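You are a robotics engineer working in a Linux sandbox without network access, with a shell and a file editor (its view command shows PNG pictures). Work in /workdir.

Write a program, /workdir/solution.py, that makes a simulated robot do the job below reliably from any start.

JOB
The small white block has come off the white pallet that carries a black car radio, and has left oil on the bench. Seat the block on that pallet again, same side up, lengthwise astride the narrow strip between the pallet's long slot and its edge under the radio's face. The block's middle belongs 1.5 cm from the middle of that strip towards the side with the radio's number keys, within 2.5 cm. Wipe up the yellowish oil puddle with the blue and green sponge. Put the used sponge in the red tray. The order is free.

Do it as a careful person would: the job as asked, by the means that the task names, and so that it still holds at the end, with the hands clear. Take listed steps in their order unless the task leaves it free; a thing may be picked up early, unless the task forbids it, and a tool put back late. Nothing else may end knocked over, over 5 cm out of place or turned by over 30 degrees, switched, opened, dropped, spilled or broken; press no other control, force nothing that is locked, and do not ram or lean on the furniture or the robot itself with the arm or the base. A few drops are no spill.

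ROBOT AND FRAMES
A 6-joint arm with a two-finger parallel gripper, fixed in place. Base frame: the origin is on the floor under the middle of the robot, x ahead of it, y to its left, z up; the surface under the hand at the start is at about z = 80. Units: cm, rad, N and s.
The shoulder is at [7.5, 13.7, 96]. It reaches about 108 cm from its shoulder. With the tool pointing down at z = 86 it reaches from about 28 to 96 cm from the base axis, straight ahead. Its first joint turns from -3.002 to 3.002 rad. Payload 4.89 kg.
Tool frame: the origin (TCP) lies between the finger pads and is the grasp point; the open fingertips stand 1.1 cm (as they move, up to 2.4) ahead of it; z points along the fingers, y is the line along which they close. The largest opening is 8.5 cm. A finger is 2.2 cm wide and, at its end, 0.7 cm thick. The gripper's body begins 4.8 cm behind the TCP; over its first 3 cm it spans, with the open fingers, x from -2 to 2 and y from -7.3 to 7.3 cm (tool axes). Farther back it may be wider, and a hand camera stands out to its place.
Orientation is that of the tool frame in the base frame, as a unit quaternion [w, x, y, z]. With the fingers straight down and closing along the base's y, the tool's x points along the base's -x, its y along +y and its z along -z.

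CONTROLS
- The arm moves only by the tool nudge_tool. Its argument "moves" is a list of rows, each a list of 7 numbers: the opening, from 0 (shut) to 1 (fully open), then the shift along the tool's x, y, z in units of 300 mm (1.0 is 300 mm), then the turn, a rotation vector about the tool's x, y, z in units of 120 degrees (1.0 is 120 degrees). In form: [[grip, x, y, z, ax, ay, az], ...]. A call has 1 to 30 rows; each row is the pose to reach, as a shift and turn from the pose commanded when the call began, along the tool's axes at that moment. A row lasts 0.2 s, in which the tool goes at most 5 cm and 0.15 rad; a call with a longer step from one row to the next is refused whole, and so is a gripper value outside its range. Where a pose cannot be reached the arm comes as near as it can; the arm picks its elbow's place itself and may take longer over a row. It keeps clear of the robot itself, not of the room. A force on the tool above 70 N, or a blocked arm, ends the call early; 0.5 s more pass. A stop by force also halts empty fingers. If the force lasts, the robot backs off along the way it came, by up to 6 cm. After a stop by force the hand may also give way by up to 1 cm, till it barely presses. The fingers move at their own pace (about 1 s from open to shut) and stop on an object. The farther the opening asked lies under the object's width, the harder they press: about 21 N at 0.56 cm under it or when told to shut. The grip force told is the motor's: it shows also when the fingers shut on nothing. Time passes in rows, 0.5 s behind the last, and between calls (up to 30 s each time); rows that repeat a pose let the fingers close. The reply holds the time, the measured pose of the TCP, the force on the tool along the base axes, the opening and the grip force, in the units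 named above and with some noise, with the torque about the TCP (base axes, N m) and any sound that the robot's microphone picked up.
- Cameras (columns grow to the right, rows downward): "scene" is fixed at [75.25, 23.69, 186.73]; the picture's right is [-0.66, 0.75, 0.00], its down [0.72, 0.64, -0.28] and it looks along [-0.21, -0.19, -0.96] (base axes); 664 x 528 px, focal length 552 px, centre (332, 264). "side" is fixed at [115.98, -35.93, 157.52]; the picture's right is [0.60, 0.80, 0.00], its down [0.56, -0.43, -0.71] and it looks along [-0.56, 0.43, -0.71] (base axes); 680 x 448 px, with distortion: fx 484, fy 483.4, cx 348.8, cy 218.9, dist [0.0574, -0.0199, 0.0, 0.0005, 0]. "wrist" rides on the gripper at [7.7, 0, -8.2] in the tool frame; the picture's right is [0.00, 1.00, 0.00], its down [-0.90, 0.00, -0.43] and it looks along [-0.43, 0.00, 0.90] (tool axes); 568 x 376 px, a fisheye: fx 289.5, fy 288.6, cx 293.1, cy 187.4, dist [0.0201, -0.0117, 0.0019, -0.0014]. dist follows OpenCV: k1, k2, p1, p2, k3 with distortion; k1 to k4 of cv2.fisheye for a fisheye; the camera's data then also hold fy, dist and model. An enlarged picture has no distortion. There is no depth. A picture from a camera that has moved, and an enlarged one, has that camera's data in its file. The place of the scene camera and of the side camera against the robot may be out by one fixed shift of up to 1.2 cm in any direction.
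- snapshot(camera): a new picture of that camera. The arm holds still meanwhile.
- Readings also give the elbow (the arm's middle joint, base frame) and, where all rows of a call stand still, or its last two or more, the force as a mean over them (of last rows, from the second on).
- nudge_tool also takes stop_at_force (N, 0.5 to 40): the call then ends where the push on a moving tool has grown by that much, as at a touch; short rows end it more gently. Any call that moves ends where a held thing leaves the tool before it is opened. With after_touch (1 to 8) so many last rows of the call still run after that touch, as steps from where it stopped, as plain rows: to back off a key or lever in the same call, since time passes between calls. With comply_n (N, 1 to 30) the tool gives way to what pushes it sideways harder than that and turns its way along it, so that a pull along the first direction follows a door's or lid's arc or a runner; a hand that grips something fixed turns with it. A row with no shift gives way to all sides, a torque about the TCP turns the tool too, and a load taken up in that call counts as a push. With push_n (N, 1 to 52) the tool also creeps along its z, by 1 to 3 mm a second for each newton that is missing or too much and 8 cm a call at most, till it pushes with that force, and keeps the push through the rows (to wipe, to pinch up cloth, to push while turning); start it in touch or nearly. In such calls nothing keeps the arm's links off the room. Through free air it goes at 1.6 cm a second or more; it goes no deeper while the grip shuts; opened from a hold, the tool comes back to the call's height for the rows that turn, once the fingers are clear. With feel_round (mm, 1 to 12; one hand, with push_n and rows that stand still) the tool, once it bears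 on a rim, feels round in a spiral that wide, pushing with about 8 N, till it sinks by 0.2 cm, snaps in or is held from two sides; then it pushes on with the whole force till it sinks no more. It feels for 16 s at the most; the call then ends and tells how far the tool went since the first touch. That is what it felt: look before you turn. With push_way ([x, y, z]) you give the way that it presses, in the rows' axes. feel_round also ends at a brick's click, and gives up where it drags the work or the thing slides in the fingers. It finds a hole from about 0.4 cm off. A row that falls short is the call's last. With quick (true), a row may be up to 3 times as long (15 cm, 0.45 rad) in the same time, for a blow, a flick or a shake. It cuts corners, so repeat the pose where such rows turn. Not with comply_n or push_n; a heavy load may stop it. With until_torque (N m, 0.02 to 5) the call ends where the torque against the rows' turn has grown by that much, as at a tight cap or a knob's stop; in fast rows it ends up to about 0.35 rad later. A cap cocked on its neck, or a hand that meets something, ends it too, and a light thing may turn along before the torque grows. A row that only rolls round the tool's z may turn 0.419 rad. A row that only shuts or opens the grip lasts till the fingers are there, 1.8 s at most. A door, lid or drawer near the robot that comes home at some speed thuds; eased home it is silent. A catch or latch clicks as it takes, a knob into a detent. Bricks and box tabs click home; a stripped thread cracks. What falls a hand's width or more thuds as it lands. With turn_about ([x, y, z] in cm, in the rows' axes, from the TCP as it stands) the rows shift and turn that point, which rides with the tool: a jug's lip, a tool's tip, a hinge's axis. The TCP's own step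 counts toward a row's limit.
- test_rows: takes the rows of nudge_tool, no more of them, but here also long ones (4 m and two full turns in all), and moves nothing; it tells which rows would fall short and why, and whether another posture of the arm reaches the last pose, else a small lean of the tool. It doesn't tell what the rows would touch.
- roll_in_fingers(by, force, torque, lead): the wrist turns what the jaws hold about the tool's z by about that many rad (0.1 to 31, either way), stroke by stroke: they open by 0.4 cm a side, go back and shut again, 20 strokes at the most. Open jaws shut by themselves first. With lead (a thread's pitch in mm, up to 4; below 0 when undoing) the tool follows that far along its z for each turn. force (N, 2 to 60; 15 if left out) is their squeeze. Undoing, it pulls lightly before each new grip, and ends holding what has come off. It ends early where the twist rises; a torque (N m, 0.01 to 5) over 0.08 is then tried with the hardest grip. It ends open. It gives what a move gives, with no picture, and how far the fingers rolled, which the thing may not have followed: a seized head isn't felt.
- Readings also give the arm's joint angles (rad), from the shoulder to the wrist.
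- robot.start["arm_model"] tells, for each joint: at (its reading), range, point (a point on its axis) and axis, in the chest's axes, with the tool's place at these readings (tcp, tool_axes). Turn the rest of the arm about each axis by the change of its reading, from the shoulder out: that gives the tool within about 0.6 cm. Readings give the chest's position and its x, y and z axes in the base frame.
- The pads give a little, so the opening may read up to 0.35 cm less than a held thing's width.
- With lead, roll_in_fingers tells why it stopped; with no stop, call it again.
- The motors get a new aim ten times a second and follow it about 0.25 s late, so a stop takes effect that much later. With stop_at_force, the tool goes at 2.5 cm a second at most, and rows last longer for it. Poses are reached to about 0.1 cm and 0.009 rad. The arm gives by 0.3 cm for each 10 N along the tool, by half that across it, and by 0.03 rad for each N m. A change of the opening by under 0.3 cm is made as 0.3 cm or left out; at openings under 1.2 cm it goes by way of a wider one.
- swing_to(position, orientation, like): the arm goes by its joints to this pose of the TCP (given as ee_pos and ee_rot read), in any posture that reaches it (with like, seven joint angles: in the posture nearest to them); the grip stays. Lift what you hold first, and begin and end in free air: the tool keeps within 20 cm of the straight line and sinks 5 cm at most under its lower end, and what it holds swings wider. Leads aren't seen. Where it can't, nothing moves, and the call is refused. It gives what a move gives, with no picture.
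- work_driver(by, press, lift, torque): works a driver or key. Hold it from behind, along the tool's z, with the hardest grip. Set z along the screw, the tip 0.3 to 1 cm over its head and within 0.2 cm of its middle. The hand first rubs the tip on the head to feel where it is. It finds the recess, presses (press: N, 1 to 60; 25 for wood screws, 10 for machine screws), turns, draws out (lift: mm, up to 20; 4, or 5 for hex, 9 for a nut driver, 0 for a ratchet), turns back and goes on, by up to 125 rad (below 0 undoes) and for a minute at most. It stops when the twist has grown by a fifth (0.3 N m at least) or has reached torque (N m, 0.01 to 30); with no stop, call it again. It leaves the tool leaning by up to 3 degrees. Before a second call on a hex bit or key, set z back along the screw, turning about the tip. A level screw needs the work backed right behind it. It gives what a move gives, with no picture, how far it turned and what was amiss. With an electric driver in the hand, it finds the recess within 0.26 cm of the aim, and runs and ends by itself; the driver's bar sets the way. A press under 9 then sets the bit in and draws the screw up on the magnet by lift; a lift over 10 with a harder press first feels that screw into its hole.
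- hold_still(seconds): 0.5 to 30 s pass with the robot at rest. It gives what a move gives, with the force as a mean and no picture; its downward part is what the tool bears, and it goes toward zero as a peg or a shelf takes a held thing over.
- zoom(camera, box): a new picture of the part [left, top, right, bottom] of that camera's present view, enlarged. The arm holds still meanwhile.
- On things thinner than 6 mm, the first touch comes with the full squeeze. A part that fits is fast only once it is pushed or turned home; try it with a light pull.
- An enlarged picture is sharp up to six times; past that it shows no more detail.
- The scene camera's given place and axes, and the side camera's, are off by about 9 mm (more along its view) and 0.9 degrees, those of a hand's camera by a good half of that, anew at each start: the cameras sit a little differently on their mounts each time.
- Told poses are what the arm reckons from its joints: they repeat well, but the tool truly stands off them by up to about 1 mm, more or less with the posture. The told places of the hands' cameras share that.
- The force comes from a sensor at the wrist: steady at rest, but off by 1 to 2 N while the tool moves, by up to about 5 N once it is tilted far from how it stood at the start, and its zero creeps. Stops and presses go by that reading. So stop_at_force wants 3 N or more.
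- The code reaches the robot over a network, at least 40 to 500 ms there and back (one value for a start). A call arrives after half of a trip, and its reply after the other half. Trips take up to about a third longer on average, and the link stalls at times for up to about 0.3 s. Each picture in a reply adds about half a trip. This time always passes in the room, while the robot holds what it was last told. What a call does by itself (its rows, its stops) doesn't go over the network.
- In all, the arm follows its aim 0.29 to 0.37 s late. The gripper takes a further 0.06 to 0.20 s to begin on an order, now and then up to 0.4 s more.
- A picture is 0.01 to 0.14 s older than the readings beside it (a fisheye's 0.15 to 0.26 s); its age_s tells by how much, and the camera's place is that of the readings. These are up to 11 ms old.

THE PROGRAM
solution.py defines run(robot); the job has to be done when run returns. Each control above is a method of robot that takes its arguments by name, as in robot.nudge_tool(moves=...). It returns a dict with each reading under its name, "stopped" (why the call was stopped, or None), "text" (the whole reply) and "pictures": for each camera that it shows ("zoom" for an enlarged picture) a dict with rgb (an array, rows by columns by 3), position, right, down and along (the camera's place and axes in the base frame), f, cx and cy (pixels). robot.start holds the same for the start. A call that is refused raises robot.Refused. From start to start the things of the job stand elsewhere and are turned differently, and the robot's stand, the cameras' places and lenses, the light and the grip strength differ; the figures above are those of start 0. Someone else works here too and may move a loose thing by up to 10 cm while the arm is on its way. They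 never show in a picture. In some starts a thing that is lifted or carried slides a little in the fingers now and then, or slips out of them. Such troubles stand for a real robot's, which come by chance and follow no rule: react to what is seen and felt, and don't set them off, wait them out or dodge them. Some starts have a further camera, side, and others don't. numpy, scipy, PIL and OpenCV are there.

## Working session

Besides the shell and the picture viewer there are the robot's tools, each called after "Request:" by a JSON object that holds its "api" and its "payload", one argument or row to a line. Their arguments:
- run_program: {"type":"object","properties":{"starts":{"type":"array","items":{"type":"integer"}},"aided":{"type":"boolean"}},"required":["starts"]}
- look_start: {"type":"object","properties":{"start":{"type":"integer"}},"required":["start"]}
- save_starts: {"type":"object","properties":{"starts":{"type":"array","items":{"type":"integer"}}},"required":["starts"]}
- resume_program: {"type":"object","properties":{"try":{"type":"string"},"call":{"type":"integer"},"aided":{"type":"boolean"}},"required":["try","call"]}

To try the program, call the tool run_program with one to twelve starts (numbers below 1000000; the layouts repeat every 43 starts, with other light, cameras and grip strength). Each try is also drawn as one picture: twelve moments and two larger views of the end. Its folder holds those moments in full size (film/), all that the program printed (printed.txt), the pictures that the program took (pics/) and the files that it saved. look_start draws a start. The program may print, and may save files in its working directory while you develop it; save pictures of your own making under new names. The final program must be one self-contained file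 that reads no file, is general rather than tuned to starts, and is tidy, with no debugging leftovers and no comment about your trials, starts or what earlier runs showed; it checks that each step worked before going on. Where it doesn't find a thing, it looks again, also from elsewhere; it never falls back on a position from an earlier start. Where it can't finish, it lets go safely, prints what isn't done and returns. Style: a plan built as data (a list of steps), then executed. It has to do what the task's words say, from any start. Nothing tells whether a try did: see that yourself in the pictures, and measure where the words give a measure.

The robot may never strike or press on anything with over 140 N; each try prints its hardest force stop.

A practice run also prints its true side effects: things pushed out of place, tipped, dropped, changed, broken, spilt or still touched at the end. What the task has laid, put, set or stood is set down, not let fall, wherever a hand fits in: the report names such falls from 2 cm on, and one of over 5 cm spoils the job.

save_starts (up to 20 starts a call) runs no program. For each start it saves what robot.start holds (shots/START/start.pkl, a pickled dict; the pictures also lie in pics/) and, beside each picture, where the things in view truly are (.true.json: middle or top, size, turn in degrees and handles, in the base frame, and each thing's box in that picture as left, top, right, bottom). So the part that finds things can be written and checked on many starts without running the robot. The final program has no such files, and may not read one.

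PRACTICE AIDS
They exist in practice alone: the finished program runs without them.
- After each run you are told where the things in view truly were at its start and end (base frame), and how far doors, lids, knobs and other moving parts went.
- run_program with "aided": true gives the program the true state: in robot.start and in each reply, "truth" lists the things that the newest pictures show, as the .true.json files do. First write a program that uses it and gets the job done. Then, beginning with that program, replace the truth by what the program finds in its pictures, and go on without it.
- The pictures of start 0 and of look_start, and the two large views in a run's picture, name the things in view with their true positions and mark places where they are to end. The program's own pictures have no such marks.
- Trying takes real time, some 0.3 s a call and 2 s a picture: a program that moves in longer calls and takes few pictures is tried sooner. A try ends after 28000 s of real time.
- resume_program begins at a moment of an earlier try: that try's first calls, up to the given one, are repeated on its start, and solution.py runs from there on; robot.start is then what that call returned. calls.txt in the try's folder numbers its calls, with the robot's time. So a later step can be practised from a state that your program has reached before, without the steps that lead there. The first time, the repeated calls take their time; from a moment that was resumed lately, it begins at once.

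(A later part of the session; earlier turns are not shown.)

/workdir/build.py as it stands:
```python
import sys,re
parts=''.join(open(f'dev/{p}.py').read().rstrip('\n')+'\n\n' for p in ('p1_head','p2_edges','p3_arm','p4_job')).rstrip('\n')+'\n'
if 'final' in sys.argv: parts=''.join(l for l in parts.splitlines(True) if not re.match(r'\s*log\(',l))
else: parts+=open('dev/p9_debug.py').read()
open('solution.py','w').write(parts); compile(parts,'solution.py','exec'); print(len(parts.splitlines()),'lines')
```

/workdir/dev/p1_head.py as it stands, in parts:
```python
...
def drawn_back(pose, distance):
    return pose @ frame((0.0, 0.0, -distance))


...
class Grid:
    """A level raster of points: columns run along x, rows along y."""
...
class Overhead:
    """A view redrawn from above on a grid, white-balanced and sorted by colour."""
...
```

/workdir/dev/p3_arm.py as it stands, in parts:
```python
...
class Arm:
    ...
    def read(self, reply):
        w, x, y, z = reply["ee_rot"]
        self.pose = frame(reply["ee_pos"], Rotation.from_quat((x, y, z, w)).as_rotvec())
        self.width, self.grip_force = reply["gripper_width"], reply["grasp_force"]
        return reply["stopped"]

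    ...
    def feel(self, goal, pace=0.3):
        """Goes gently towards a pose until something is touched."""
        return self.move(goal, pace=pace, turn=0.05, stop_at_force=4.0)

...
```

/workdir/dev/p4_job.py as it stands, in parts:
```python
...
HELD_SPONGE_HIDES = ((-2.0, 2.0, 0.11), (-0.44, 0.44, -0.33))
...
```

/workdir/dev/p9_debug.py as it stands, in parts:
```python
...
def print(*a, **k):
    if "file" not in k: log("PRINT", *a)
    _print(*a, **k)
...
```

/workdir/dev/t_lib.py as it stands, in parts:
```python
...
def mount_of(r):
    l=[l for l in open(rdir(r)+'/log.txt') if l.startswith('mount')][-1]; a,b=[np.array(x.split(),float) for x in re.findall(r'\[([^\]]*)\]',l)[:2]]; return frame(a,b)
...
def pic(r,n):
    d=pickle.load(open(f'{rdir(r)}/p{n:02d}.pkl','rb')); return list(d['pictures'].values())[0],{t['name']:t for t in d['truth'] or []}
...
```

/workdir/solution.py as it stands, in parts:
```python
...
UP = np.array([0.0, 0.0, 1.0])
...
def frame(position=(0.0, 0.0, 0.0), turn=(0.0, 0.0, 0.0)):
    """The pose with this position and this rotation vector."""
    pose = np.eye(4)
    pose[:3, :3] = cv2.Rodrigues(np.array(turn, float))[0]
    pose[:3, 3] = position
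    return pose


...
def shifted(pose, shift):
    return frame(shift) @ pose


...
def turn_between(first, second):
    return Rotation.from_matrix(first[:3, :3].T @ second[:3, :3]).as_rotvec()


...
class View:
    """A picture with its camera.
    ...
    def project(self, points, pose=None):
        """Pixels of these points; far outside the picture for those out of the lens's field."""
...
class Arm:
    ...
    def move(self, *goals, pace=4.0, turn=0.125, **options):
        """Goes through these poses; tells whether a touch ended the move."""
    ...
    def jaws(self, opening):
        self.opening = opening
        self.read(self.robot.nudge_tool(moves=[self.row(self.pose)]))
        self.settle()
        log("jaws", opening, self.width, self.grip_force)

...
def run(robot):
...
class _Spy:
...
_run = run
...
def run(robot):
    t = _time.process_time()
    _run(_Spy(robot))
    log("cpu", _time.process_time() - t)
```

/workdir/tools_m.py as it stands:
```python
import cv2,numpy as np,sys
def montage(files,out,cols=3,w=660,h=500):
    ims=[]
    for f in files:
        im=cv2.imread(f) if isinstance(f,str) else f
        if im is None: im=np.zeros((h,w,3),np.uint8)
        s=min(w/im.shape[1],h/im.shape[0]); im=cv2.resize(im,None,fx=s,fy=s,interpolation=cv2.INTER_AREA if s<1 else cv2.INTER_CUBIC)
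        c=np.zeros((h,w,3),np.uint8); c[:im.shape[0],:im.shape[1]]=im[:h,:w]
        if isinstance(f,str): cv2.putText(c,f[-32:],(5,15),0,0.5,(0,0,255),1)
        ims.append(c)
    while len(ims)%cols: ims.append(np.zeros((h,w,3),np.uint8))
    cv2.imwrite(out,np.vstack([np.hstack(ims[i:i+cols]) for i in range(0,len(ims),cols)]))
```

```bash
cd /workdir && python3 show.py 9.6 all | awk '/oil left/{f=1} f' | grep -v "^choose get\|^choose look" | cut -c1-175 | head -40
```

```text
oil left 0.0 seen 1.0
move 9 [ 80.31 -22.01  85.63] yaw -0.52 lean -0.00 side 0.00 4.69 5.5 {} None
choose reach into the tray -0.56
move 16 [ 86.72 -39.76  91.03] yaw -1.79 lean 0.02 side 0.08 4.69 5.3 {} None
PIC 23 call 100 snapshot  [(B[94.4, 13.2, 80.9], -45.0, 0), (S[86.9, -39.8, 88.9]), (T[87.0, -40.0, 82.7], 77.0, 0)]
tray ('[ 84.17 -41.68  80.  ] yaw 76.8', 0.97, 0.05)
choose reach into the tray -0.65
move 16 [ 84.21 -41.71  90.54] yaw 2.92 lean -0.00 side 0.00 4.69 5.0 {} None
PIC 24 call 103 snapshot  [(B[94.4, 13.2, 80.9], -45.0, 0), (S[84.2, -41.8, 88.4]), (T[87.0, -40.0, 82.7], 77.0, 0)]
tray ('[ 87.01 -40.09  80.  ] yaw 167.3', 0.97, 0.28)
choose reach into the tray -0.54
move 16 [ 86.92 -40.02  90.96] yaw -1.80 lean 0.02 side 0.08 4.69 5.1 {} None
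PIC 25 call 106 snapshot  [(B[94.4, 13.2, 80.9], -45.0, 0), (S[87.1, -40.1, 88.8]), (T[87.0, -40.0, 82.7], 77.0, 0)]
tray ('[ 84.09 -41.74  80.  ] yaw 75.6', 0.97, 0.07)
PRINT setback: the tray is no longer where it was
move 12 [ 78.49 -13.44  90.92] yaw -1.80 lean 0.02 side 0.08 4.69 5.5 {} None
   call 109 t 202.2 F [-0.1, -0.2, 2.5] []
move 17 [ 78.52 -13.53  83.56] yaw -1.80 lean 0.02 side 0.08 4.72 6.5 {g: 4.0} stopped in row 17: TOUCH
jaws 6.72 6.73 0.0
move 5 [ 77.98 -13.26  91.04] yaw -1.80 lean 0.02 side 0.08 6.73 0.1 {} None
jaws 8.5 8.51 0.0
move 12 [ 78.97 -38.99 102.76] yaw -0.49 lean 0.15 side 0.00 8.51 0.0 {} None
PIC 26 call 117 snapshot  [(B[94.4, 13.2, 80.9], -45.0, 0), (S[79.6, -38.2, 100.6]), (T[87.0, -40.0, 82.7], 77.0, 0)]
tray ('[ 87.32 -40.    80.  ] yaw 167.3', 0.85, 0.17)
sponge in tray 165.8 51.5
move 8 [ 76.17 -13.14 102.94] yaw -0.18 lean 0.00 side -0.01 8.51 0.0 {} None
PIC 27 call 120 snapshot  [(B[94.4, 13.2, 80.9], -45.0, 0), (S[76.3, -12.2, 100.8]), (T[87.0, -40.0, 82.7], 77.0, 0)]
sponge None
move 11 [ 42.61 -27.96 114.02] yaw -0.65 lean 0.10 side 0.00 8.51 0.0 {} None
PIC 28 call 123 snapshot  [(B[94.4, 13.2, 80.9], -45.0, 0), (S[43.4, -27.1, 111.6]), (T[87.0, -40.0, 82.7], 77.0, 0)]
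PIC 29 call 124 snapshot {'camera': 'scene'} [(B[94.4, 13.2, 80.9], -45.0, 0), (S[43.4, -27.1, 111.6]), (T[87.0, -40.0, 82.7], 77.0, 0)]
PIC 30 call 125 snapshot {'camera': 'side'} [(B[94.4, 13.2, 80.9], -45.0, 0), (S[43.4, -27.1, 111.6]), (T[87.0, -40.0, 82.7], 77.0, 0)]
sighting spot_sponges 0.39 [115.3 -19.2  81. ]
move 17 [100.64 -16.77  99.34] yaw -0.18 lean 0.59 side 0.00 8.51 0.0 {} None
PIC 31 call 128 snapshot  [(B[94.4, 13.2, 80.9], -45.0, 0), (S[106.9, -12.0, 83.1]), (T[87.0, -40.0, 82.7], 77.0, 0)]
sponge ('[107.78 -11.96  80.  ] yaw 154.7', (9.0, 6.0, 3.2), 0.84, 0.93)
choose take the sponge inf
PRINT setback: there is no safe way to take the sponge
move 2 [100.65 -16.81  99.34] yaw -0.18 lean 0.60 side 0.01 8.51 0.0 {} None
move 8 [ 82.24 -37.52 102.74] yaw -0.46 lean 0.15 side 0.00 8.51 0.1 {} None
```

```bash
cd /workdir && python3 - <<'E'
exec(open('dev/t_lib.py').read())
ims=[np.ascontiguousarray(pic(r,n)[0]['rgb'][...,::-1]) for r,n in (('9.3',25),('9.3',26),('9.3',27),('9.6',23),('9.6',24),('9.6',25),('9.6',26),('9.6',27),('9.6',28))]
montage(ims,'tmp/a.png',3,520,345)
print(pic('9.6',25)[1]['sponge'], pic('9.6',26)[1]['sponge'], pic('9.3',26)[1]['sponge'], pic('9.3',27)[1]['sponge'])
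E
sed -n '105,120p' runs/009_start6/calls.txt | cut -c1-200
```

```text
{'name': 'sponge', 'centre': [87.1, -40.1, 88.8], 'corners': [[91.2, -36.7, 87.8], [85.2, -35.0, 89.8], [83.1, -43.7, 89.9], [89.2, -45.1, 87.9]], 'top_z': 90.9} {'name': 'sponge', 'centre': [79.6, -38.2, 100.6], 'corners': [[85.1, -37.6, 99.7], [76.9, -33.5, 101.6], [74.2, -38.8, 101.3], [82.3, -42.9, 99.5]], 'top_z': 102.5} {'name': 'sponge', 'centre': [95.1, -38.0, 90.0], 'corners': [[100.6, -38.1, 90.3], [93.1, -32.9, 90.1], [89.6, -37.7, 89.6], [96.9, -43.2, 89.9]], 'top_z': 92.9} {'name': 'sponge', 'centre': [87.9, -33.4, 98.8], 'corners': [[93.2, -31.8, 98.1], [84.8, -28.8, 98.8], [82.6, -34.9, 99.4], [91.1, -37.9, 98.7]], 'top_z': 101.4}
105 192.2 s hold_still
106 192.5 s snapshot
107 194.4 s hold_still
108 197.7 s nudge_tool
109 202.2 s nudge_tool
110 203.7 s nudge_tool
111 205.0 s hold_still
112 206.9 s nudge_tool
113 208.5 s nudge_tool
114 209.8 s hold_still
115 213.1 s nudge_tool
116 214.5 s hold_still
117 214.8 s snapshot
118 217.8 s nudge_tool
119 219.2 s hold_still
120 219.5 s snapshot
```

View /workdir/tmp/a.png

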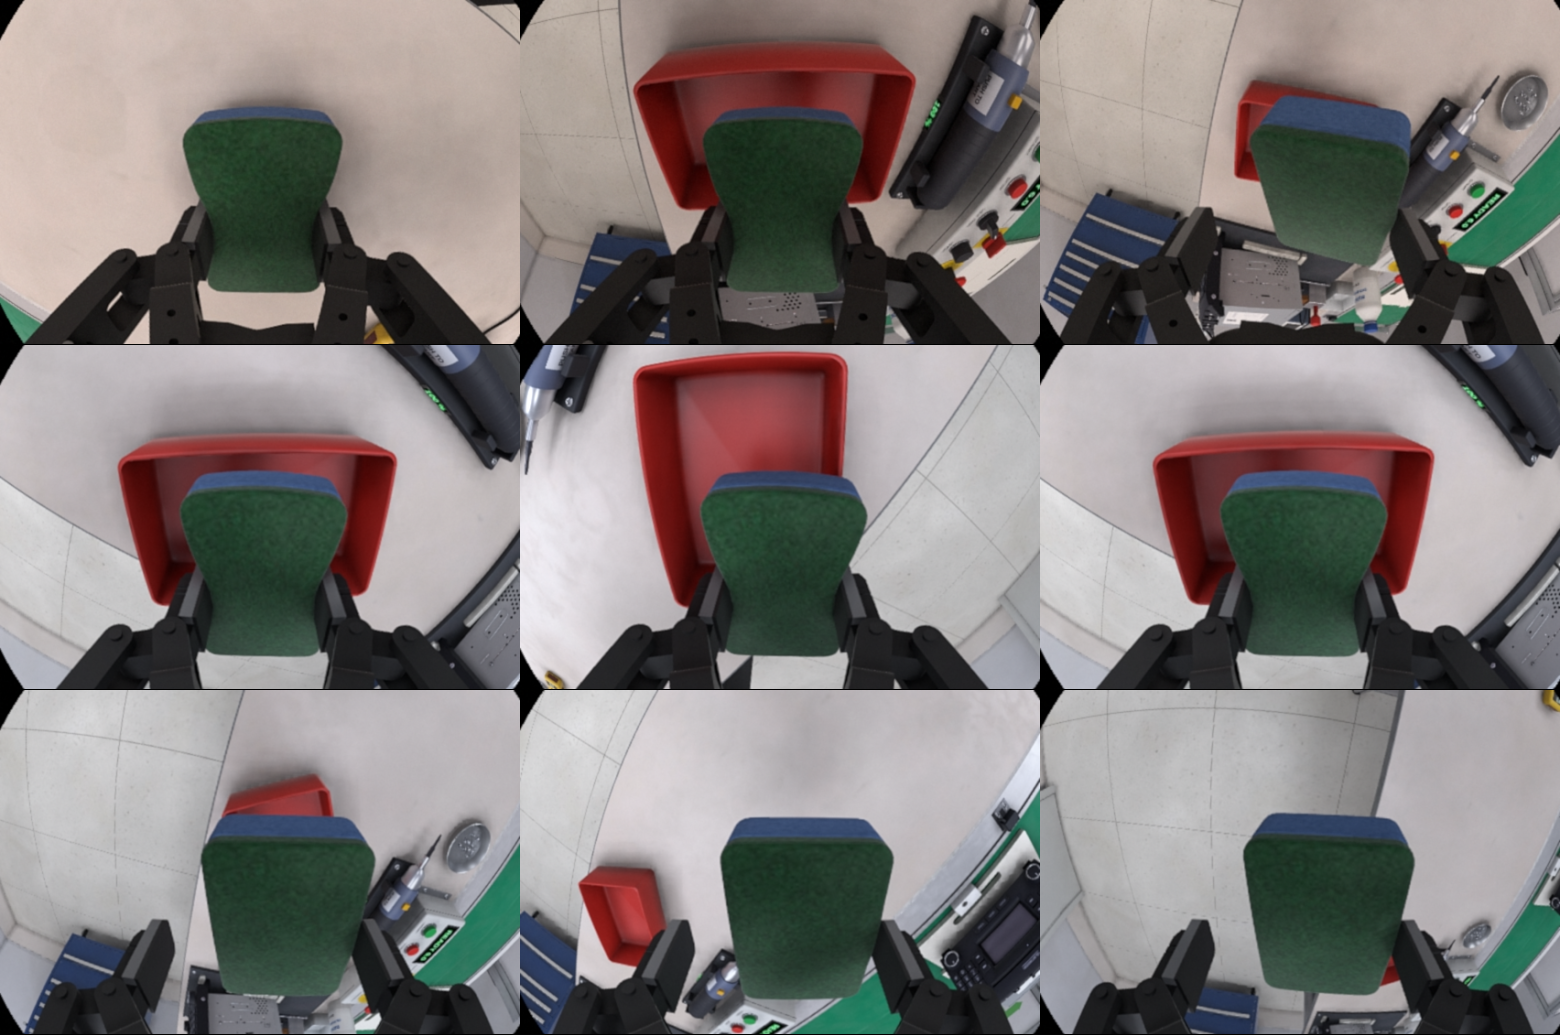

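```bash
cd /workdir && cat > exp.py <<'E'
import sys,subprocess
subprocess.run(['python3','build.py'],stdout=subprocess.DEVNULL)
s=open('solution.py').read()
s=s.replace("    _run(_Spy(robot))","    experiment(_Spy(robot))")+"\n"+open(sys.argv[1]).read()
open('solution.py','w').write(s)
E
cat > dev/x1.py <<'E'
def look(robot, arm, cams=("side",)):
    robot.hold_still(seconds=0.5)
    robot.zoom(camera="wrist", box=[170, 110, 430, 370])
    for c in cams:
        v = View(robot.start["pictures"][c]) if c in robot.start["pictures"] else View(robot.snapshot(camera=c)["pictures"][c])
        u = v.project(arm.pose[:3, 3]); robot.zoom(camera=c, box=[int(u[0]-40), int(u[1]-40), int(u[0]+40), int(u[1]+40)])
class A(Arm):
    def __init__(s, robot):
        s.robot = robot; s.read(robot.hold_still(seconds=0.5)); s.opening = 4.5
        s.shoulder = np.array([7.5, 13.7, 96.]); s.offset = 13.0; s.hand_length = 25.; s.wrist_length = 10.; s.span = 200
    def between(s, way, pace, turn):
        out = []
        for a, b in zip(way, way[1:]):
            n = max(1, math.ceil(max(np.linalg.norm(b[:3,3]-a[:3,3])/pace, np.linalg.norm(turn_between(a,b))/turn)))
            for k in range(1, n+1):
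                p = a @ frame(turn=turn_between(a,b)*k/n); p[:3,3] = a[:3,3] + (b[:3,3]-a[:3,3])*k/n; out.append(p)
        return out
E
cat dev/x1.py > tmp/x.py; cat >> tmp/x.py <<'E'
def experiment(robot):
    arm = A(robot)
    look(robot, arm, ())
    arm.jaws(6.7); look(robot, arm, ())
    arm.jaws(8.5); look(robot, arm, ())
    arm.move(shifted(arm.pose, 4*UP), pace=1); look(robot, arm, ("side","scene"))
E
python3 exp.py tmp/x.py
```

```text
(no output)
```

Request:
{"api": "resume_program", "payload": {
  "try": "009_start6",
  "call": 109,
  "aided": true
}}

```text
start 6: the program ran to its end; ended at 220 s after 18 calls; force stops 0; side effects: none; picture: runs/010_start6/film.png
truly, at the start (base frame, cm): small white edge block middle [92.1, -2.9, 80.9], turned -90.0 degrees; pallet front edge top [94.3, 13.2, 80.0], turned -45.0 degrees; sponge middle [75.8, 5.2, 81.6]; reject tray middle [87.0, -40.0, 82.7], turned 77.0 degrees; scan button middle [50.4, 25.2, 82.6], slid to -0.0 (shut 0.0, open 0.2); yellow code scanner middle [51.3, 24.4, 81.3], turned -45.0 degrees; label printer plug middle [40.5, 42.6, 86.2], turned -45.0 degrees; printer lid middle [21.2, 36.7, 88.2], turned to -0.0 degrees (shut 0.0, open 110.0); label printer cord middle [34.1, 40.7, 80.8]; blue print button middle [18.0, 29.3, 87.7], slid to -0.0 (shut 0.0, open 0.2); label printer middle [18.8, 34.4, 83.9], turned -45.0 degrees
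truly, at the end (base frame, cm): small white edge block middle [94.4, 13.2, 80.9], turned -45.0 degrees; pallet front edge top [94.3, 13.2, 80.0], turned -45.0 degrees; sponge middle [78.8, -13.6, 81.6]; reject tray middle [87.0, -40.0, 82.7], turned 77.0 degrees; screwdriver bit middle [95.4, -22.3, 83.1], turned to -0.0 degrees (shut 0.0, open 360.0); pan head screw middle [98.8, -13.6, 80.7], turned 54.0 degrees; pan head screw middle [99.1, -15.0, 80.7], turned -17.0 degrees; screwdriver chuck middle [97.2, -24.1, 83.1], slid to -0.0 (shut 0.0, open 0.3); pan head screw middle [99.7, -16.1, 80.7], turned -178.0 degrees; pan head screw middle [99.9, -14.3, 80.7], turned -160.0 degrees; pan head screw middle [100.1, -12.6, 80.7], turned 106.0 degrees; steel screw dish middle [100.4, -14.8, 80.9], turned -45.0 degrees; pan head screw middle [100.6, -13.5, 80.7], turned -23.0 degrees; pan head screw middle [100.6, -15.5, 80.7], turned 64.0 degrees; pan head screw middle [101.4, -14.4, 80.7], turned -173.0 degrees; pan head screw middle [102.2, -13.7, 80.7], turned 156.0 degrees
truly, parts that move: scan button slides from 0 (shut) to 2 (open) mm: -0 at the start, -0 to -0 on the way, -0 at the end; printer lid turns from 0 (shut) to 110 (open) degrees: -0 at the start, -0 to -0 on the way, -0 at the end; blue print button slides from 0 (shut) to 2 (open) mm: -0 at the start, -0 to -0 on the way, -0 at the end; radio power key slides from 0 (shut) to 1 (open) mm: -0 at the start, -0 to -0 on the way, -0 at the end; radio am key slides from 0 (shut) to 1 (open) mm: -0 at the start, -0 to -0 on the way, -0 at the end; radio upper left soft key slides from 0 (shut) to 1 (open) mm: -0 at the start, -0 to -0 on the way, -0 at the end; radio fm key slides from 0 (shut) to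 1 (open) mm: -0 at the start, -0 to -0 on the way, -0 at the end; radio disc key slides from 0 (shut) to 1 (open) mm: -0 at the start, -0 to -0 on the way, -0 at the end
```

```bash
cd /workdir && python3 show.py 10 all | cut -c1-200; python3 show.py 10 p 1 2 3 4 5 6
```

```text
PIC 1 call 3 zoom  [(B[94.4, 13.2, 80.9], -45.0, 0), (S[78.7, -13.6, 81.7]), (T[87.0, -40.0, 82.7], 77.0, 0)]
jaws 6.7 6.73 0.0
PIC 2 call 7 zoom  [(B[94.4, 13.2, 80.9], -45.0, 0), (S[78.7, -13.6, 81.6]), (T[87.0, -40.0, 82.7], 77.0, 0)]
jaws 8.5 8.51 0.1
PIC 3 call 11 zoom  [(B[94.4, 13.2, 80.9], -45.0, 0), (S[78.8, -13.6, 81.6]), (T[87.0, -40.0, 82.7], 77.0, 0)]
move 4 [ 78.47 -13.48  87.49] yaw -1.80 lean 0.02 side 0.08 8.51 0.0 {} None
PIC 4 call 14 zoom  [(B[94.4, 13.2, 80.9], -45.0, 0), (S[78.8, -13.6, 81.6]), (T[87.0, -40.0, 82.7], 77.0, 0)]
PIC 5 call 15 snapshot {'camera': 'side'} [(B[94.4, 13.2, 80.9], -45.0, 0), (S[78.8, -13.6, 81.6]), (T[87.0, -40.0, 82.7], 77.0, 0)]
PIC 6 call 16 zoom {'camera': 'side', 'box': [327, 197, 407, 277]} [(B[94.4, 13.2, 80.9], -45.0, 0), (S[78.8, -13.6, 81.6]), (T[87.0, -40.0, 82.7], 77.0, 0)]
PIC 7 call 17 snapshot {'camera': 'scene'} [(B[94.4, 13.2, 80.9], -45.0, 0), (S[78.8, -13.6, 81.6]), (T[87.0, -40.0, 82.7], 77.0, 0)]
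PIC 8 call 18 zoom {'camera': 'scene', 'box': [290, 283, 370, 363]} [(B[94.4, 13.2, 80.9], -45.0, 0), (S[78.8, -13.6, 81.6]), (T[87.0, -40.0, 82.7], 77.0, 0)]
cpu 0.14300901600000004
```

View /workdir/tmp/a.png

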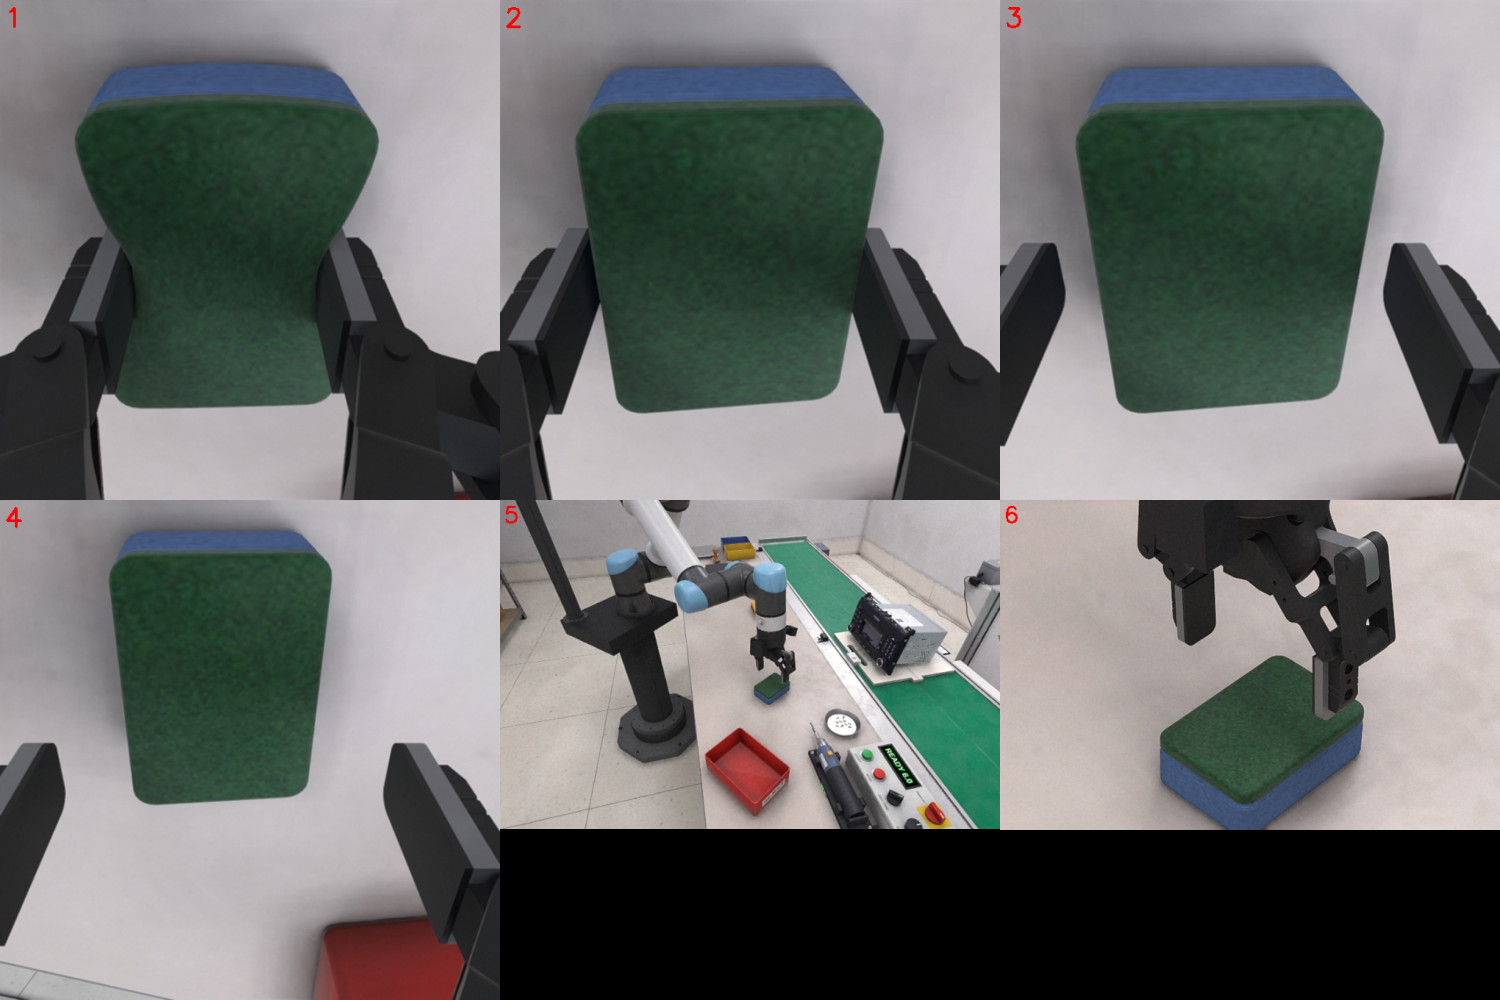

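```bash
cd /workdir && cat dev/x1.py > tmp/x.py; cat >> tmp/x.py <<'E'
def experiment(robot):
    arm = A(robot); low = arm.pose
    arm.jaws(6.72)
    arm.move(drawn_back(arm.pose, 0.1), drawn_back(arm.pose, 7.5), pace=2); look(robot, arm)
    arm.jaws(8.5); look(robot, arm)
    arm.feel(drawn_back(low, 0.5), pace=0.5); look(robot, arm, ())
    arm.move(arm.pose @ frame((0, 0.7, 0)), pace=0.3); look(robot, arm, ())
    arm.move(shifted(arm.pose, 4*UP), pace=1); look(robot, arm, ())
E
python3 exp.py tmp/x.py
```

```text
(no output)
```

Request:
{"api": "resume_program", "payload": {
  "try": "009_start6",
  "call": 109,
  "aided": true
}}

```text
start 6: the program ran to its end; ended at 229 s after 23 calls; force stops 0; side effects: sponge is still touched; picture: runs/011_start6/film.png
truly, at the start (base frame, cm): small white edge block middle [92.1, -2.9, 80.9], turned -90.0 degrees; pallet front edge top [94.3, 13.2, 80.0], turned -45.0 degrees; sponge middle [75.8, 5.2, 81.6]; reject tray middle [87.0, -40.0, 82.7], turned 77.0 degrees; scan button middle [50.4, 25.2, 82.6], slid to -0.0 (shut 0.0, open 0.2); yellow code scanner middle [51.3, 24.4, 81.3], turned -45.0 degrees; label printer plug middle [40.5, 42.6, 86.2], turned -45.0 degrees; printer lid middle [21.2, 36.7, 88.2], turned to -0.0 degrees (shut 0.0, open 110.0); label printer cord middle [34.1, 40.7, 80.8]; blue print button middle [18.0, 29.3, 87.7], slid to -0.0 (shut 0.0, open 0.2); label printer middle [18.8, 34.4, 83.9], turned -45.0 degrees
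truly, at the end (base frame, cm): small white edge block middle [94.4, 13.2, 80.9], turned -45.0 degrees; pallet front edge top [94.3, 13.2, 80.0], turned -45.0 degrees; sponge middle [80.3, -14.0, 86.0]; reject tray middle [87.0, -40.0, 82.7], turned 77.0 degrees; screwdriver bit middle [95.4, -22.3, 83.1], turned to -0.0 degrees (shut 0.0, open 360.0); pan head screw middle [98.8, -13.6, 80.7], turned 54.0 degrees; pan head screw middle [99.1, -15.0, 80.7], turned -17.0 degrees; screwdriver chuck middle [97.2, -24.1, 83.1], slid to -0.0 (shut 0.0, open 0.3); pan head screw middle [99.7, -16.1, 80.7], turned -178.0 degrees; pan head screw middle [99.9, -14.3, 80.7], turned -160.0 degrees; pan head screw middle [100.1, -12.6, 80.7], turned 106.0 degrees; steel screw dish middle [100.4, -14.8, 80.9], turned -45.0 degrees; pan head screw middle [100.6, -13.5, 80.7], turned -23.0 degrees; pan head screw middle [100.6, -15.5, 80.7], turned 64.0 degrees; pan head screw middle [101.4, -14.4, 80.7], turned -173.0 degrees; pan head screw middle [102.2, -13.7, 80.7], turned 156.0 degrees
truly, parts that move: scan button slides from 0 (shut) to 2 (open) mm: -0 at the start, -0 to -0 on the way, -0 at the end; printer lid turns from 0 (shut) to 110 (open) degrees: -0 at the start, -0 to -0 on the way, -0 at the end; blue print button slides from 0 (shut) to 2 (open) mm: -0 at the start, -0 to -0 on the way, -0 at the end; screwdriver bit turns from 0 (shut) to 360 (open) degrees: -0 at the start, -0 to -0 on the way, -0 at the end; screwdriver chuck slides from 0 (shut) to 3 (open) mm: -0 at the start, -0 to -0 on the way, -0 at the end
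```

```bash
cd /workdir && python3 show.py 11 all | sed 's/(B[^)]*), //; s/, (T.*//' | cut -c1-200; python3 show.py 11 p 1 3 4 6 7 8 9
```

```text
jaws 6.72 6.73 0.1
move 5 [ 78.   -13.24  91.  ] yaw -1.80 lean 0.02 side 0.08 6.73 0.0 {} None
PIC 1 call 6 zoom  [(S[78.4, -13.4, 88.0])
PIC 2 call 7 snapshot {'camera': 'side'} [(S[78.4, -13.4, 88.0])
PIC 3 call 8 zoom {'camera': 'side', 'box': [326, 182, 406, 262]} [(S[78.4, -13.4, 88.0])
jaws 8.5 8.51 0.2
PIC 4 call 12 zoom  [(S[79.2, -13.6, 88.7])
PIC 5 call 13 snapshot {'camera': 'side'} [(S[79.2, -13.6, 88.7])
PIC 6 call 14 zoom {'camera': 'side', 'box': [326, 182, 406, 262]} [(S[79.2, -13.6, 88.7])
   call 15 t 220.5 F [0.5, -0.3, 0.1] []
move 14 [ 78.46 -13.48  84.06] yaw -1.80 lean 0.02 side 0.08 8.51 0.0 {g: 4.0} None
PIC 7 call 17 zoom  [(S[79.6, -13.8, 81.9])
move 3 [ 79.13 -13.7   84.06] yaw -1.80 lean 0.02 side 0.08 8.51 0.1 {} None
PIC 8 call 20 zoom  [(S[80.3, -14.0, 81.9])
move 4 [ 79.14 -13.67  88.13] yaw -1.80 lean 0.02 side 0.08 8.51 0.1 {} None
PIC 9 call 23 zoom  [(S[80.3, -14.0, 85.9])
cpu 0.18013570899999998
```

View /workdir/tmp/a.png

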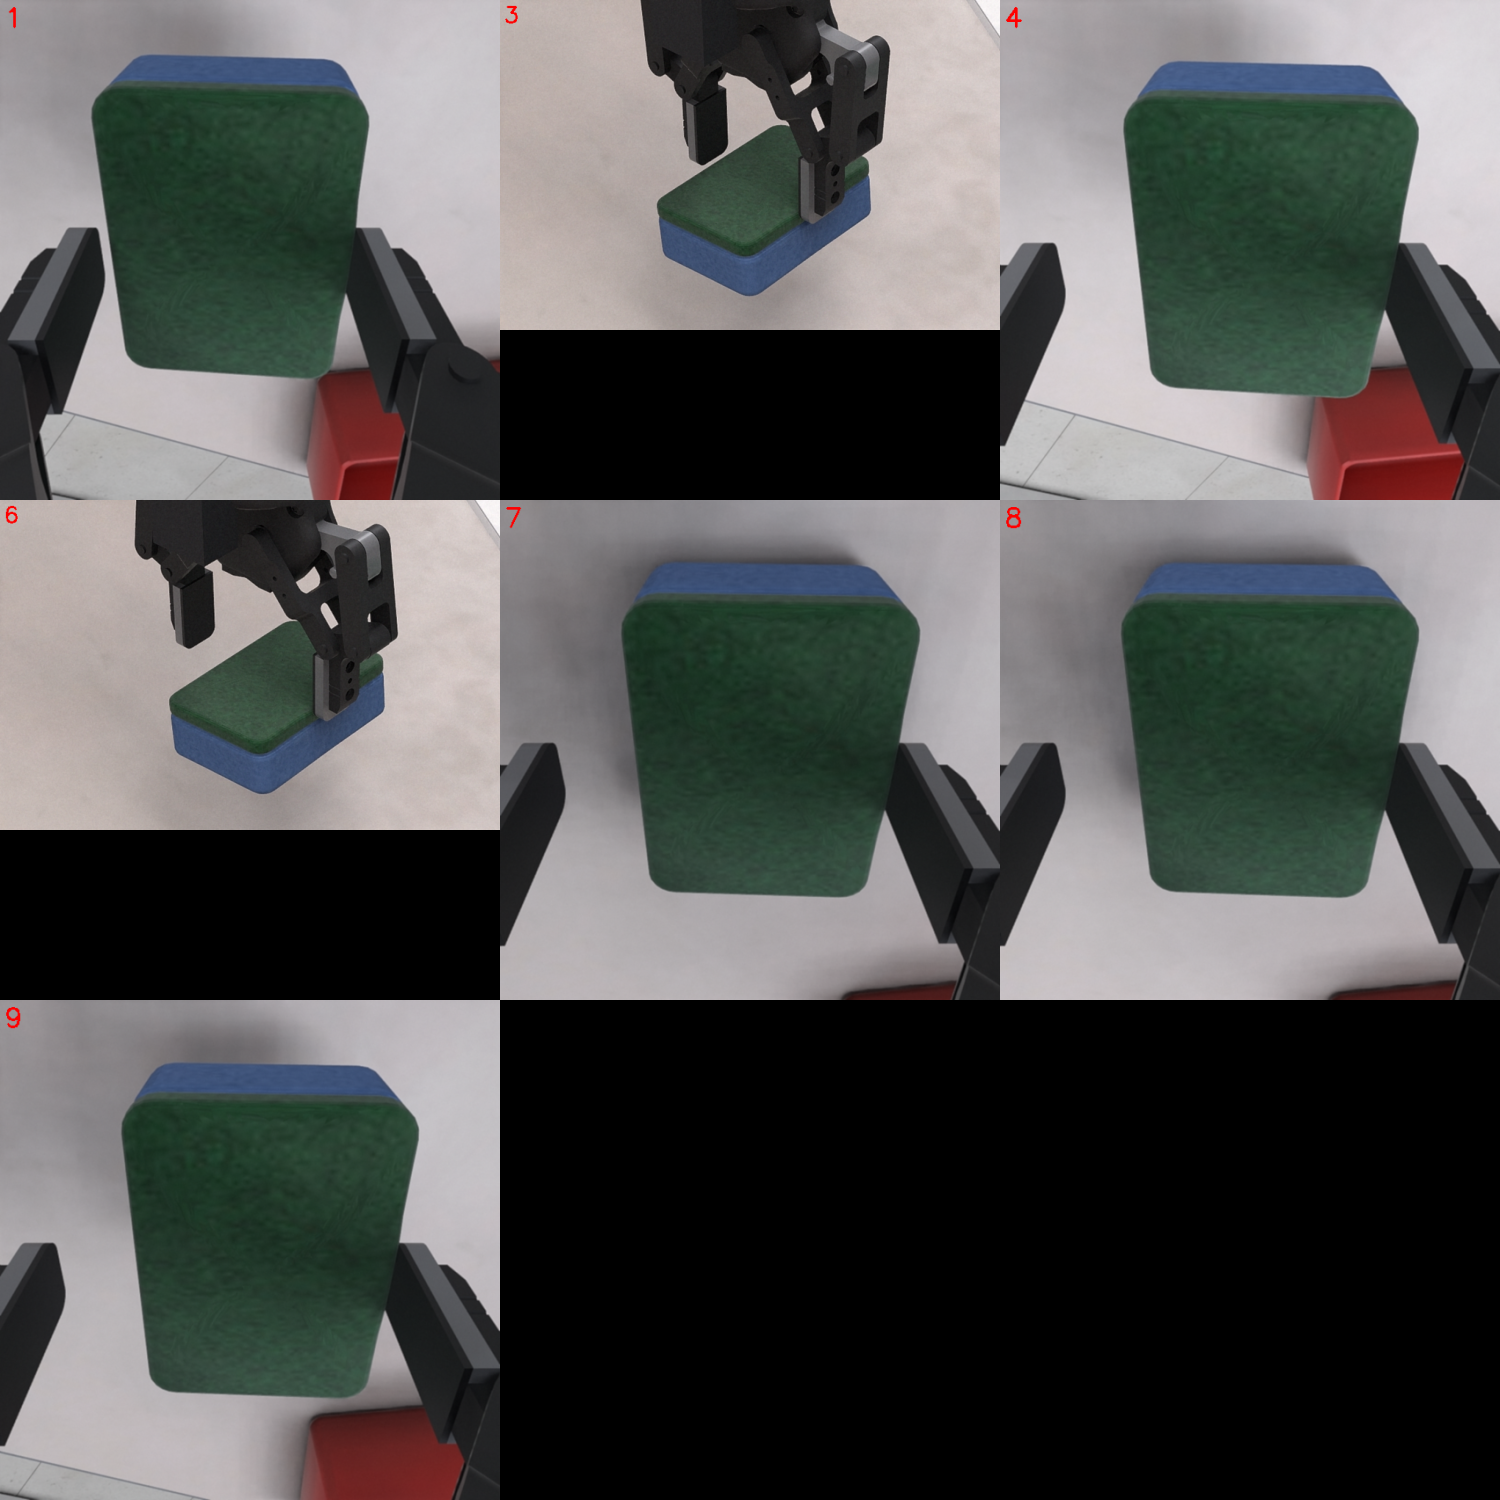

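```bash
cd /workdir && cat dev/x1.py > tmp/x.py; cat >> tmp/x.py <<'E'
def experiment(robot):
    arm = A(robot); arm.opening = 8.5
    arm.jaws(4.5); look(robot, arm, ())
    arm.feel(shifted(arm.pose, -5.5*UP), pace=0.5); look(robot, arm, ())
    arm.jaws(8.5); look(robot, arm, ())
    arm.move(shifted(arm.pose, 4*UP), pace=1); look(robot, arm, ())
E
python3 exp.py tmp/x.py
```

```text
(no output)
```

Request:
{"api": "resume_program", "payload": {
  "try": "011_start6",
  "call": 132,
  "aided": true
}}

```text
start 6: the program ran to its end; ended at 249 s after 15 calls; force stops 0; side effects: sponge is still touched; picture: runs/012_start6/film.png
truly, at the start (base frame, cm): small white edge block middle [92.1, -2.9, 80.9], turned -90.0 degrees; pallet front edge top [94.3, 13.2, 80.0], turned -45.0 degrees; sponge middle [75.8, 5.2, 81.6]; reject tray middle [87.0, -40.0, 82.7], turned 77.0 degrees; scan button middle [50.4, 25.2, 82.6], slid to -0.0 (shut 0.0, open 0.2); yellow code scanner middle [51.3, 24.4, 81.3], turned -45.0 degrees; label printer plug middle [40.5, 42.6, 86.2], turned -45.0 degrees; printer lid middle [21.2, 36.7, 88.2], turned to -0.0 degrees (shut 0.0, open 110.0); label printer cord middle [34.1, 40.7, 80.8]; blue print button middle [18.0, 29.3, 87.7], slid to -0.0 (shut 0.0, open 0.2); label printer middle [18.8, 34.4, 83.9], turned -45.0 degrees
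truly, at the end (base frame, cm): small white edge block middle [94.4, 13.2, 80.9], turned -45.0 degrees; pallet front edge top [94.3, 13.2, 80.0], turned -45.0 degrees; sponge middle [80.3, -14.0, 87.0]; reject tray middle [87.0, -40.0, 82.7], turned 77.0 degrees; screwdriver bit middle [95.4, -22.3, 83.1], turned to -0.0 degrees (shut 0.0, open 360.0); pan head screw middle [98.8, -13.6, 80.7], turned 54.0 degrees; screwdriver chuck middle [97.2, -24.1, 83.1], slid to -0.0 (shut 0.0, open 0.3); pan head screw middle [99.1, -15.0, 80.7], turned -17.0 degrees; pan head screw middle [99.7, -16.1, 80.7], turned -178.0 degrees; pan head screw middle [99.9, -14.3, 80.7], turned -160.0 degrees; pan head screw middle [100.1, -12.6, 80.7], turned 106.0 degrees; steel screw dish middle [100.4, -14.8, 80.9], turned -45.0 degrees; pan head screw middle [100.6, -13.5, 80.7], turned -23.0 degrees; pan head screw middle [100.6, -15.5, 80.7], turned 64.0 degrees; pan head screw middle [101.4, -14.4, 80.7], turned -173.0 degrees; pan head screw middle [102.2, -13.7, 80.7], turned 156.0 degrees
truly, parts that move: scan button slides from 0 (shut) to 2 (open) mm: -0 at the start, -0 to -0 on the way, -0 at the end; printer lid turns from 0 (shut) to 110 (open) degrees: -0 at the start, -0 to -0 on the way, -0 at the end; blue print button slides from 0 (shut) to 2 (open) mm: -0 at the start, -0 to -0 on the way, -0 at the end; screwdriver bit turns from 0 (shut) to 360 (open) degrees: -0 at the start, -0 to -0 on the way, -0 at the end; screwdriver chuck slides from 0 (shut) to 3 (open) mm: -0 at the start, -0 to -0 on the way, -0 at the end
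```

```bash
cd /workdir && tail -2 runs/011_start6/calls.txt; python3 show.py 12 all | sed 's/(B[^)]*), //; s/, (T.*//' | cut -c1-200
```

```text
131 228.8 s hold_still
132 229.1 s zoom
jaws 4.5 4.59 3.3
PIC 1 call 5 zoom  [(S[79.1, -13.8, 84.6])
   call 6 t 238.1 F [0.2, -0.2, 1.5] []
move 11 [ 79.22 -13.72  85.01] yaw -1.80 lean 0.02 side 0.07 4.59 3.8 {g: 4.0} stopped in row 9: TOUCH
PIC 2 call 8 zoom  [(S[79.3, -13.8, 81.7])
jaws 8.5 8.51 0.1
PIC 3 call 12 zoom  [(S[80.4, -14.0, 82.9])
move 4 [ 79.14 -13.67  89.01] yaw -1.80 lean 0.01 side 0.08 8.51 0.0 {} None
PIC 4 call 15 zoom  [(S[80.3, -14.0, 87.0])
cpu 0.097312658
```

```bash
cd /workdir && cat dev/x1.py > tmp/x.py; cat >> tmp/x.py <<'E'
def experiment(robot):
    arm = A(robot); arm.opening = 8.5
    arm.feel(shifted(arm.pose, (82.5-arm.pose[2,3])*UP), pace=0.5); look(robot, arm, ())
    arm.jaws(5.5); look(robot, arm, ())
    arm.jaws(8.5); look(robot, arm, ())
    arm.move(shifted(arm.pose, 5*UP), pace=1); look(robot, arm, ())
E
python3 exp.py tmp/x.py
```

```text
(no output)
```

Request:
{"api": "resume_program", "payload": {
  "try": "011_start6",
  "call": 132,
  "aided": true
}}

```text
start 6: the program ran to its end; ended at 249 s after 15 calls; force stops 0; side effects: none; picture: runs/013_start6/film.png
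truly, at the start (base frame, cm): small white edge block middle [92.1, -2.9, 80.9], turned -90.0 degrees; pallet front edge top [94.3, 13.2, 80.0], turned -45.0 degrees; sponge middle [75.8, 5.2, 81.6]; reject tray middle [87.0, -40.0, 82.7], turned 77.0 degrees; scan button middle [50.4, 25.2, 82.6], slid to -0.0 (shut 0.0, open 0.2); yellow code scanner middle [51.3, 24.4, 81.3], turned -45.0 degrees; label printer plug middle [40.5, 42.6, 86.2], turned -45.0 degrees; printer lid middle [21.2, 36.7, 88.2], turned to -0.0 degrees (shut 0.0, open 110.0); label printer cord middle [34.1, 40.7, 80.8]; blue print button middle [18.0, 29.3, 87.7], slid to -0.0 (shut 0.0, open 0.2); label printer middle [18.8, 34.4, 83.9], turned -45.0 degrees
truly, at the end (base frame, cm): small white edge block middle [94.4, 13.2, 80.9], turned -45.0 degrees; pallet front edge top [94.3, 13.2, 80.0], turned -45.0 degrees; sponge middle [79.4, -13.8, 81.6]; reject tray middle [87.0, -40.0, 82.7], turned 77.0 degrees; screwdriver bit middle [95.4, -22.3, 83.1], turned to -0.0 degrees (shut 0.0, open 360.0); pan head screw middle [98.8, -13.6, 80.7], turned 54.0 degrees; pan head screw middle [99.1, -15.0, 80.7], turned -17.0 degrees; screwdriver chuck middle [97.2, -24.1, 83.1], slid to -0.0 (shut 0.0, open 0.3); pan head screw middle [99.7, -16.1, 80.7], turned -178.0 degrees; pan head screw middle [99.9, -14.3, 80.7], turned -160.0 degrees; pan head screw middle [100.1, -12.6, 80.7], turned 106.0 degrees; steel screw dish middle [100.4, -14.8, 80.9], turned -45.0 degrees; pan head screw middle [100.6, -13.5, 80.7], turned -23.0 degrees; pan head screw middle [100.6, -15.5, 80.7], turned 64.0 degrees; pan head screw middle [101.4, -14.4, 80.7], turned -173.0 degrees; pan head screw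 middle [102.2, -13.7, 80.7], turned 156.0 degrees
truly, parts that move: scan button slides from 0 (shut) to 2 (open) mm: -0 at the start, -0 to -0 on the way, -0 at the end; printer lid turns from 0 (shut) to 110 (open) degrees: -0 at the start, -0 to -0 on the way, -0 at the end; blue print button slides from 0 (shut) to 2 (open) mm: -0 at the start, -0 to -0 on the way, -0 at the end; screwdriver bit turns from 0 (shut) to 360 (open) degrees: -0 at the start, -0 to -0 on the way, -0 at the end; screwdriver chuck slides from 0 (shut) to 3 (open) mm: -0 at the start, -0 to -0 on the way, -0 at the end
```

```bash
cd /workdir && python3 show.py 13 all | sed 's/(B[^)]*), //; s/, (T.*//' | cut -c1-200; cat > dev/t_x.py <<'E'
exec(open('dev/t_lib.py').read())
ims=[]
for r,n in (('9.6',23),('9.6',24),('9.3',26)):
    c,T=pic(r,n); v=View(c,mount_of(r),HELD_SPONGE_HIDES); t=T['reject tray']['centre']
    top=Overhead(v,Grid((*t[:2],83),16,.1)); im=np.clip(top.image*220,0,255).astype('u1')[...,::-1].copy(); m=im.copy(); m[top.red]=(0,255,255); ims+=[im[::-1].copy(),m[::-1].copy()]
    print(top.image[top.seen&(top.image[...,0]>1.4*top.image[...,1])].mean(0))
montage(ims,'tmp/a.png',6,260,260)
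E
python3 dev/t_x.py
```

```text
   call 2 t 234.0 F [0.1, -0.4, 0.1] []
move 12 [ 79.18 -13.7   82.51] yaw -1.80 lean 0.02 side 0.08 8.51 0.1 {g: 4.0} None
PIC 1 call 4 zoom  [(S[80.2, -14.0, 81.6])
jaws 5.5 5.64 4.7
PIC 2 call 8 zoom  [(S[79.4, -13.8, 81.6])
jaws 8.5 8.51 0.0
PIC 3 call 12 zoom  [(S[79.4, -13.8, 81.6])
move 5 [ 79.16 -13.7   87.49] yaw -1.80 lean 0.02 side 0.08 8.51 0.0 {} None
PIC 4 call 15 zoom  [(S[79.4, -13.8, 81.6])
cpu 0.086619844
[0.55160266 0.1589917  0.15081874]
[0.6580226 0.2370296 0.2380009]
[0.7023528  0.24970494 0.23636162]
```

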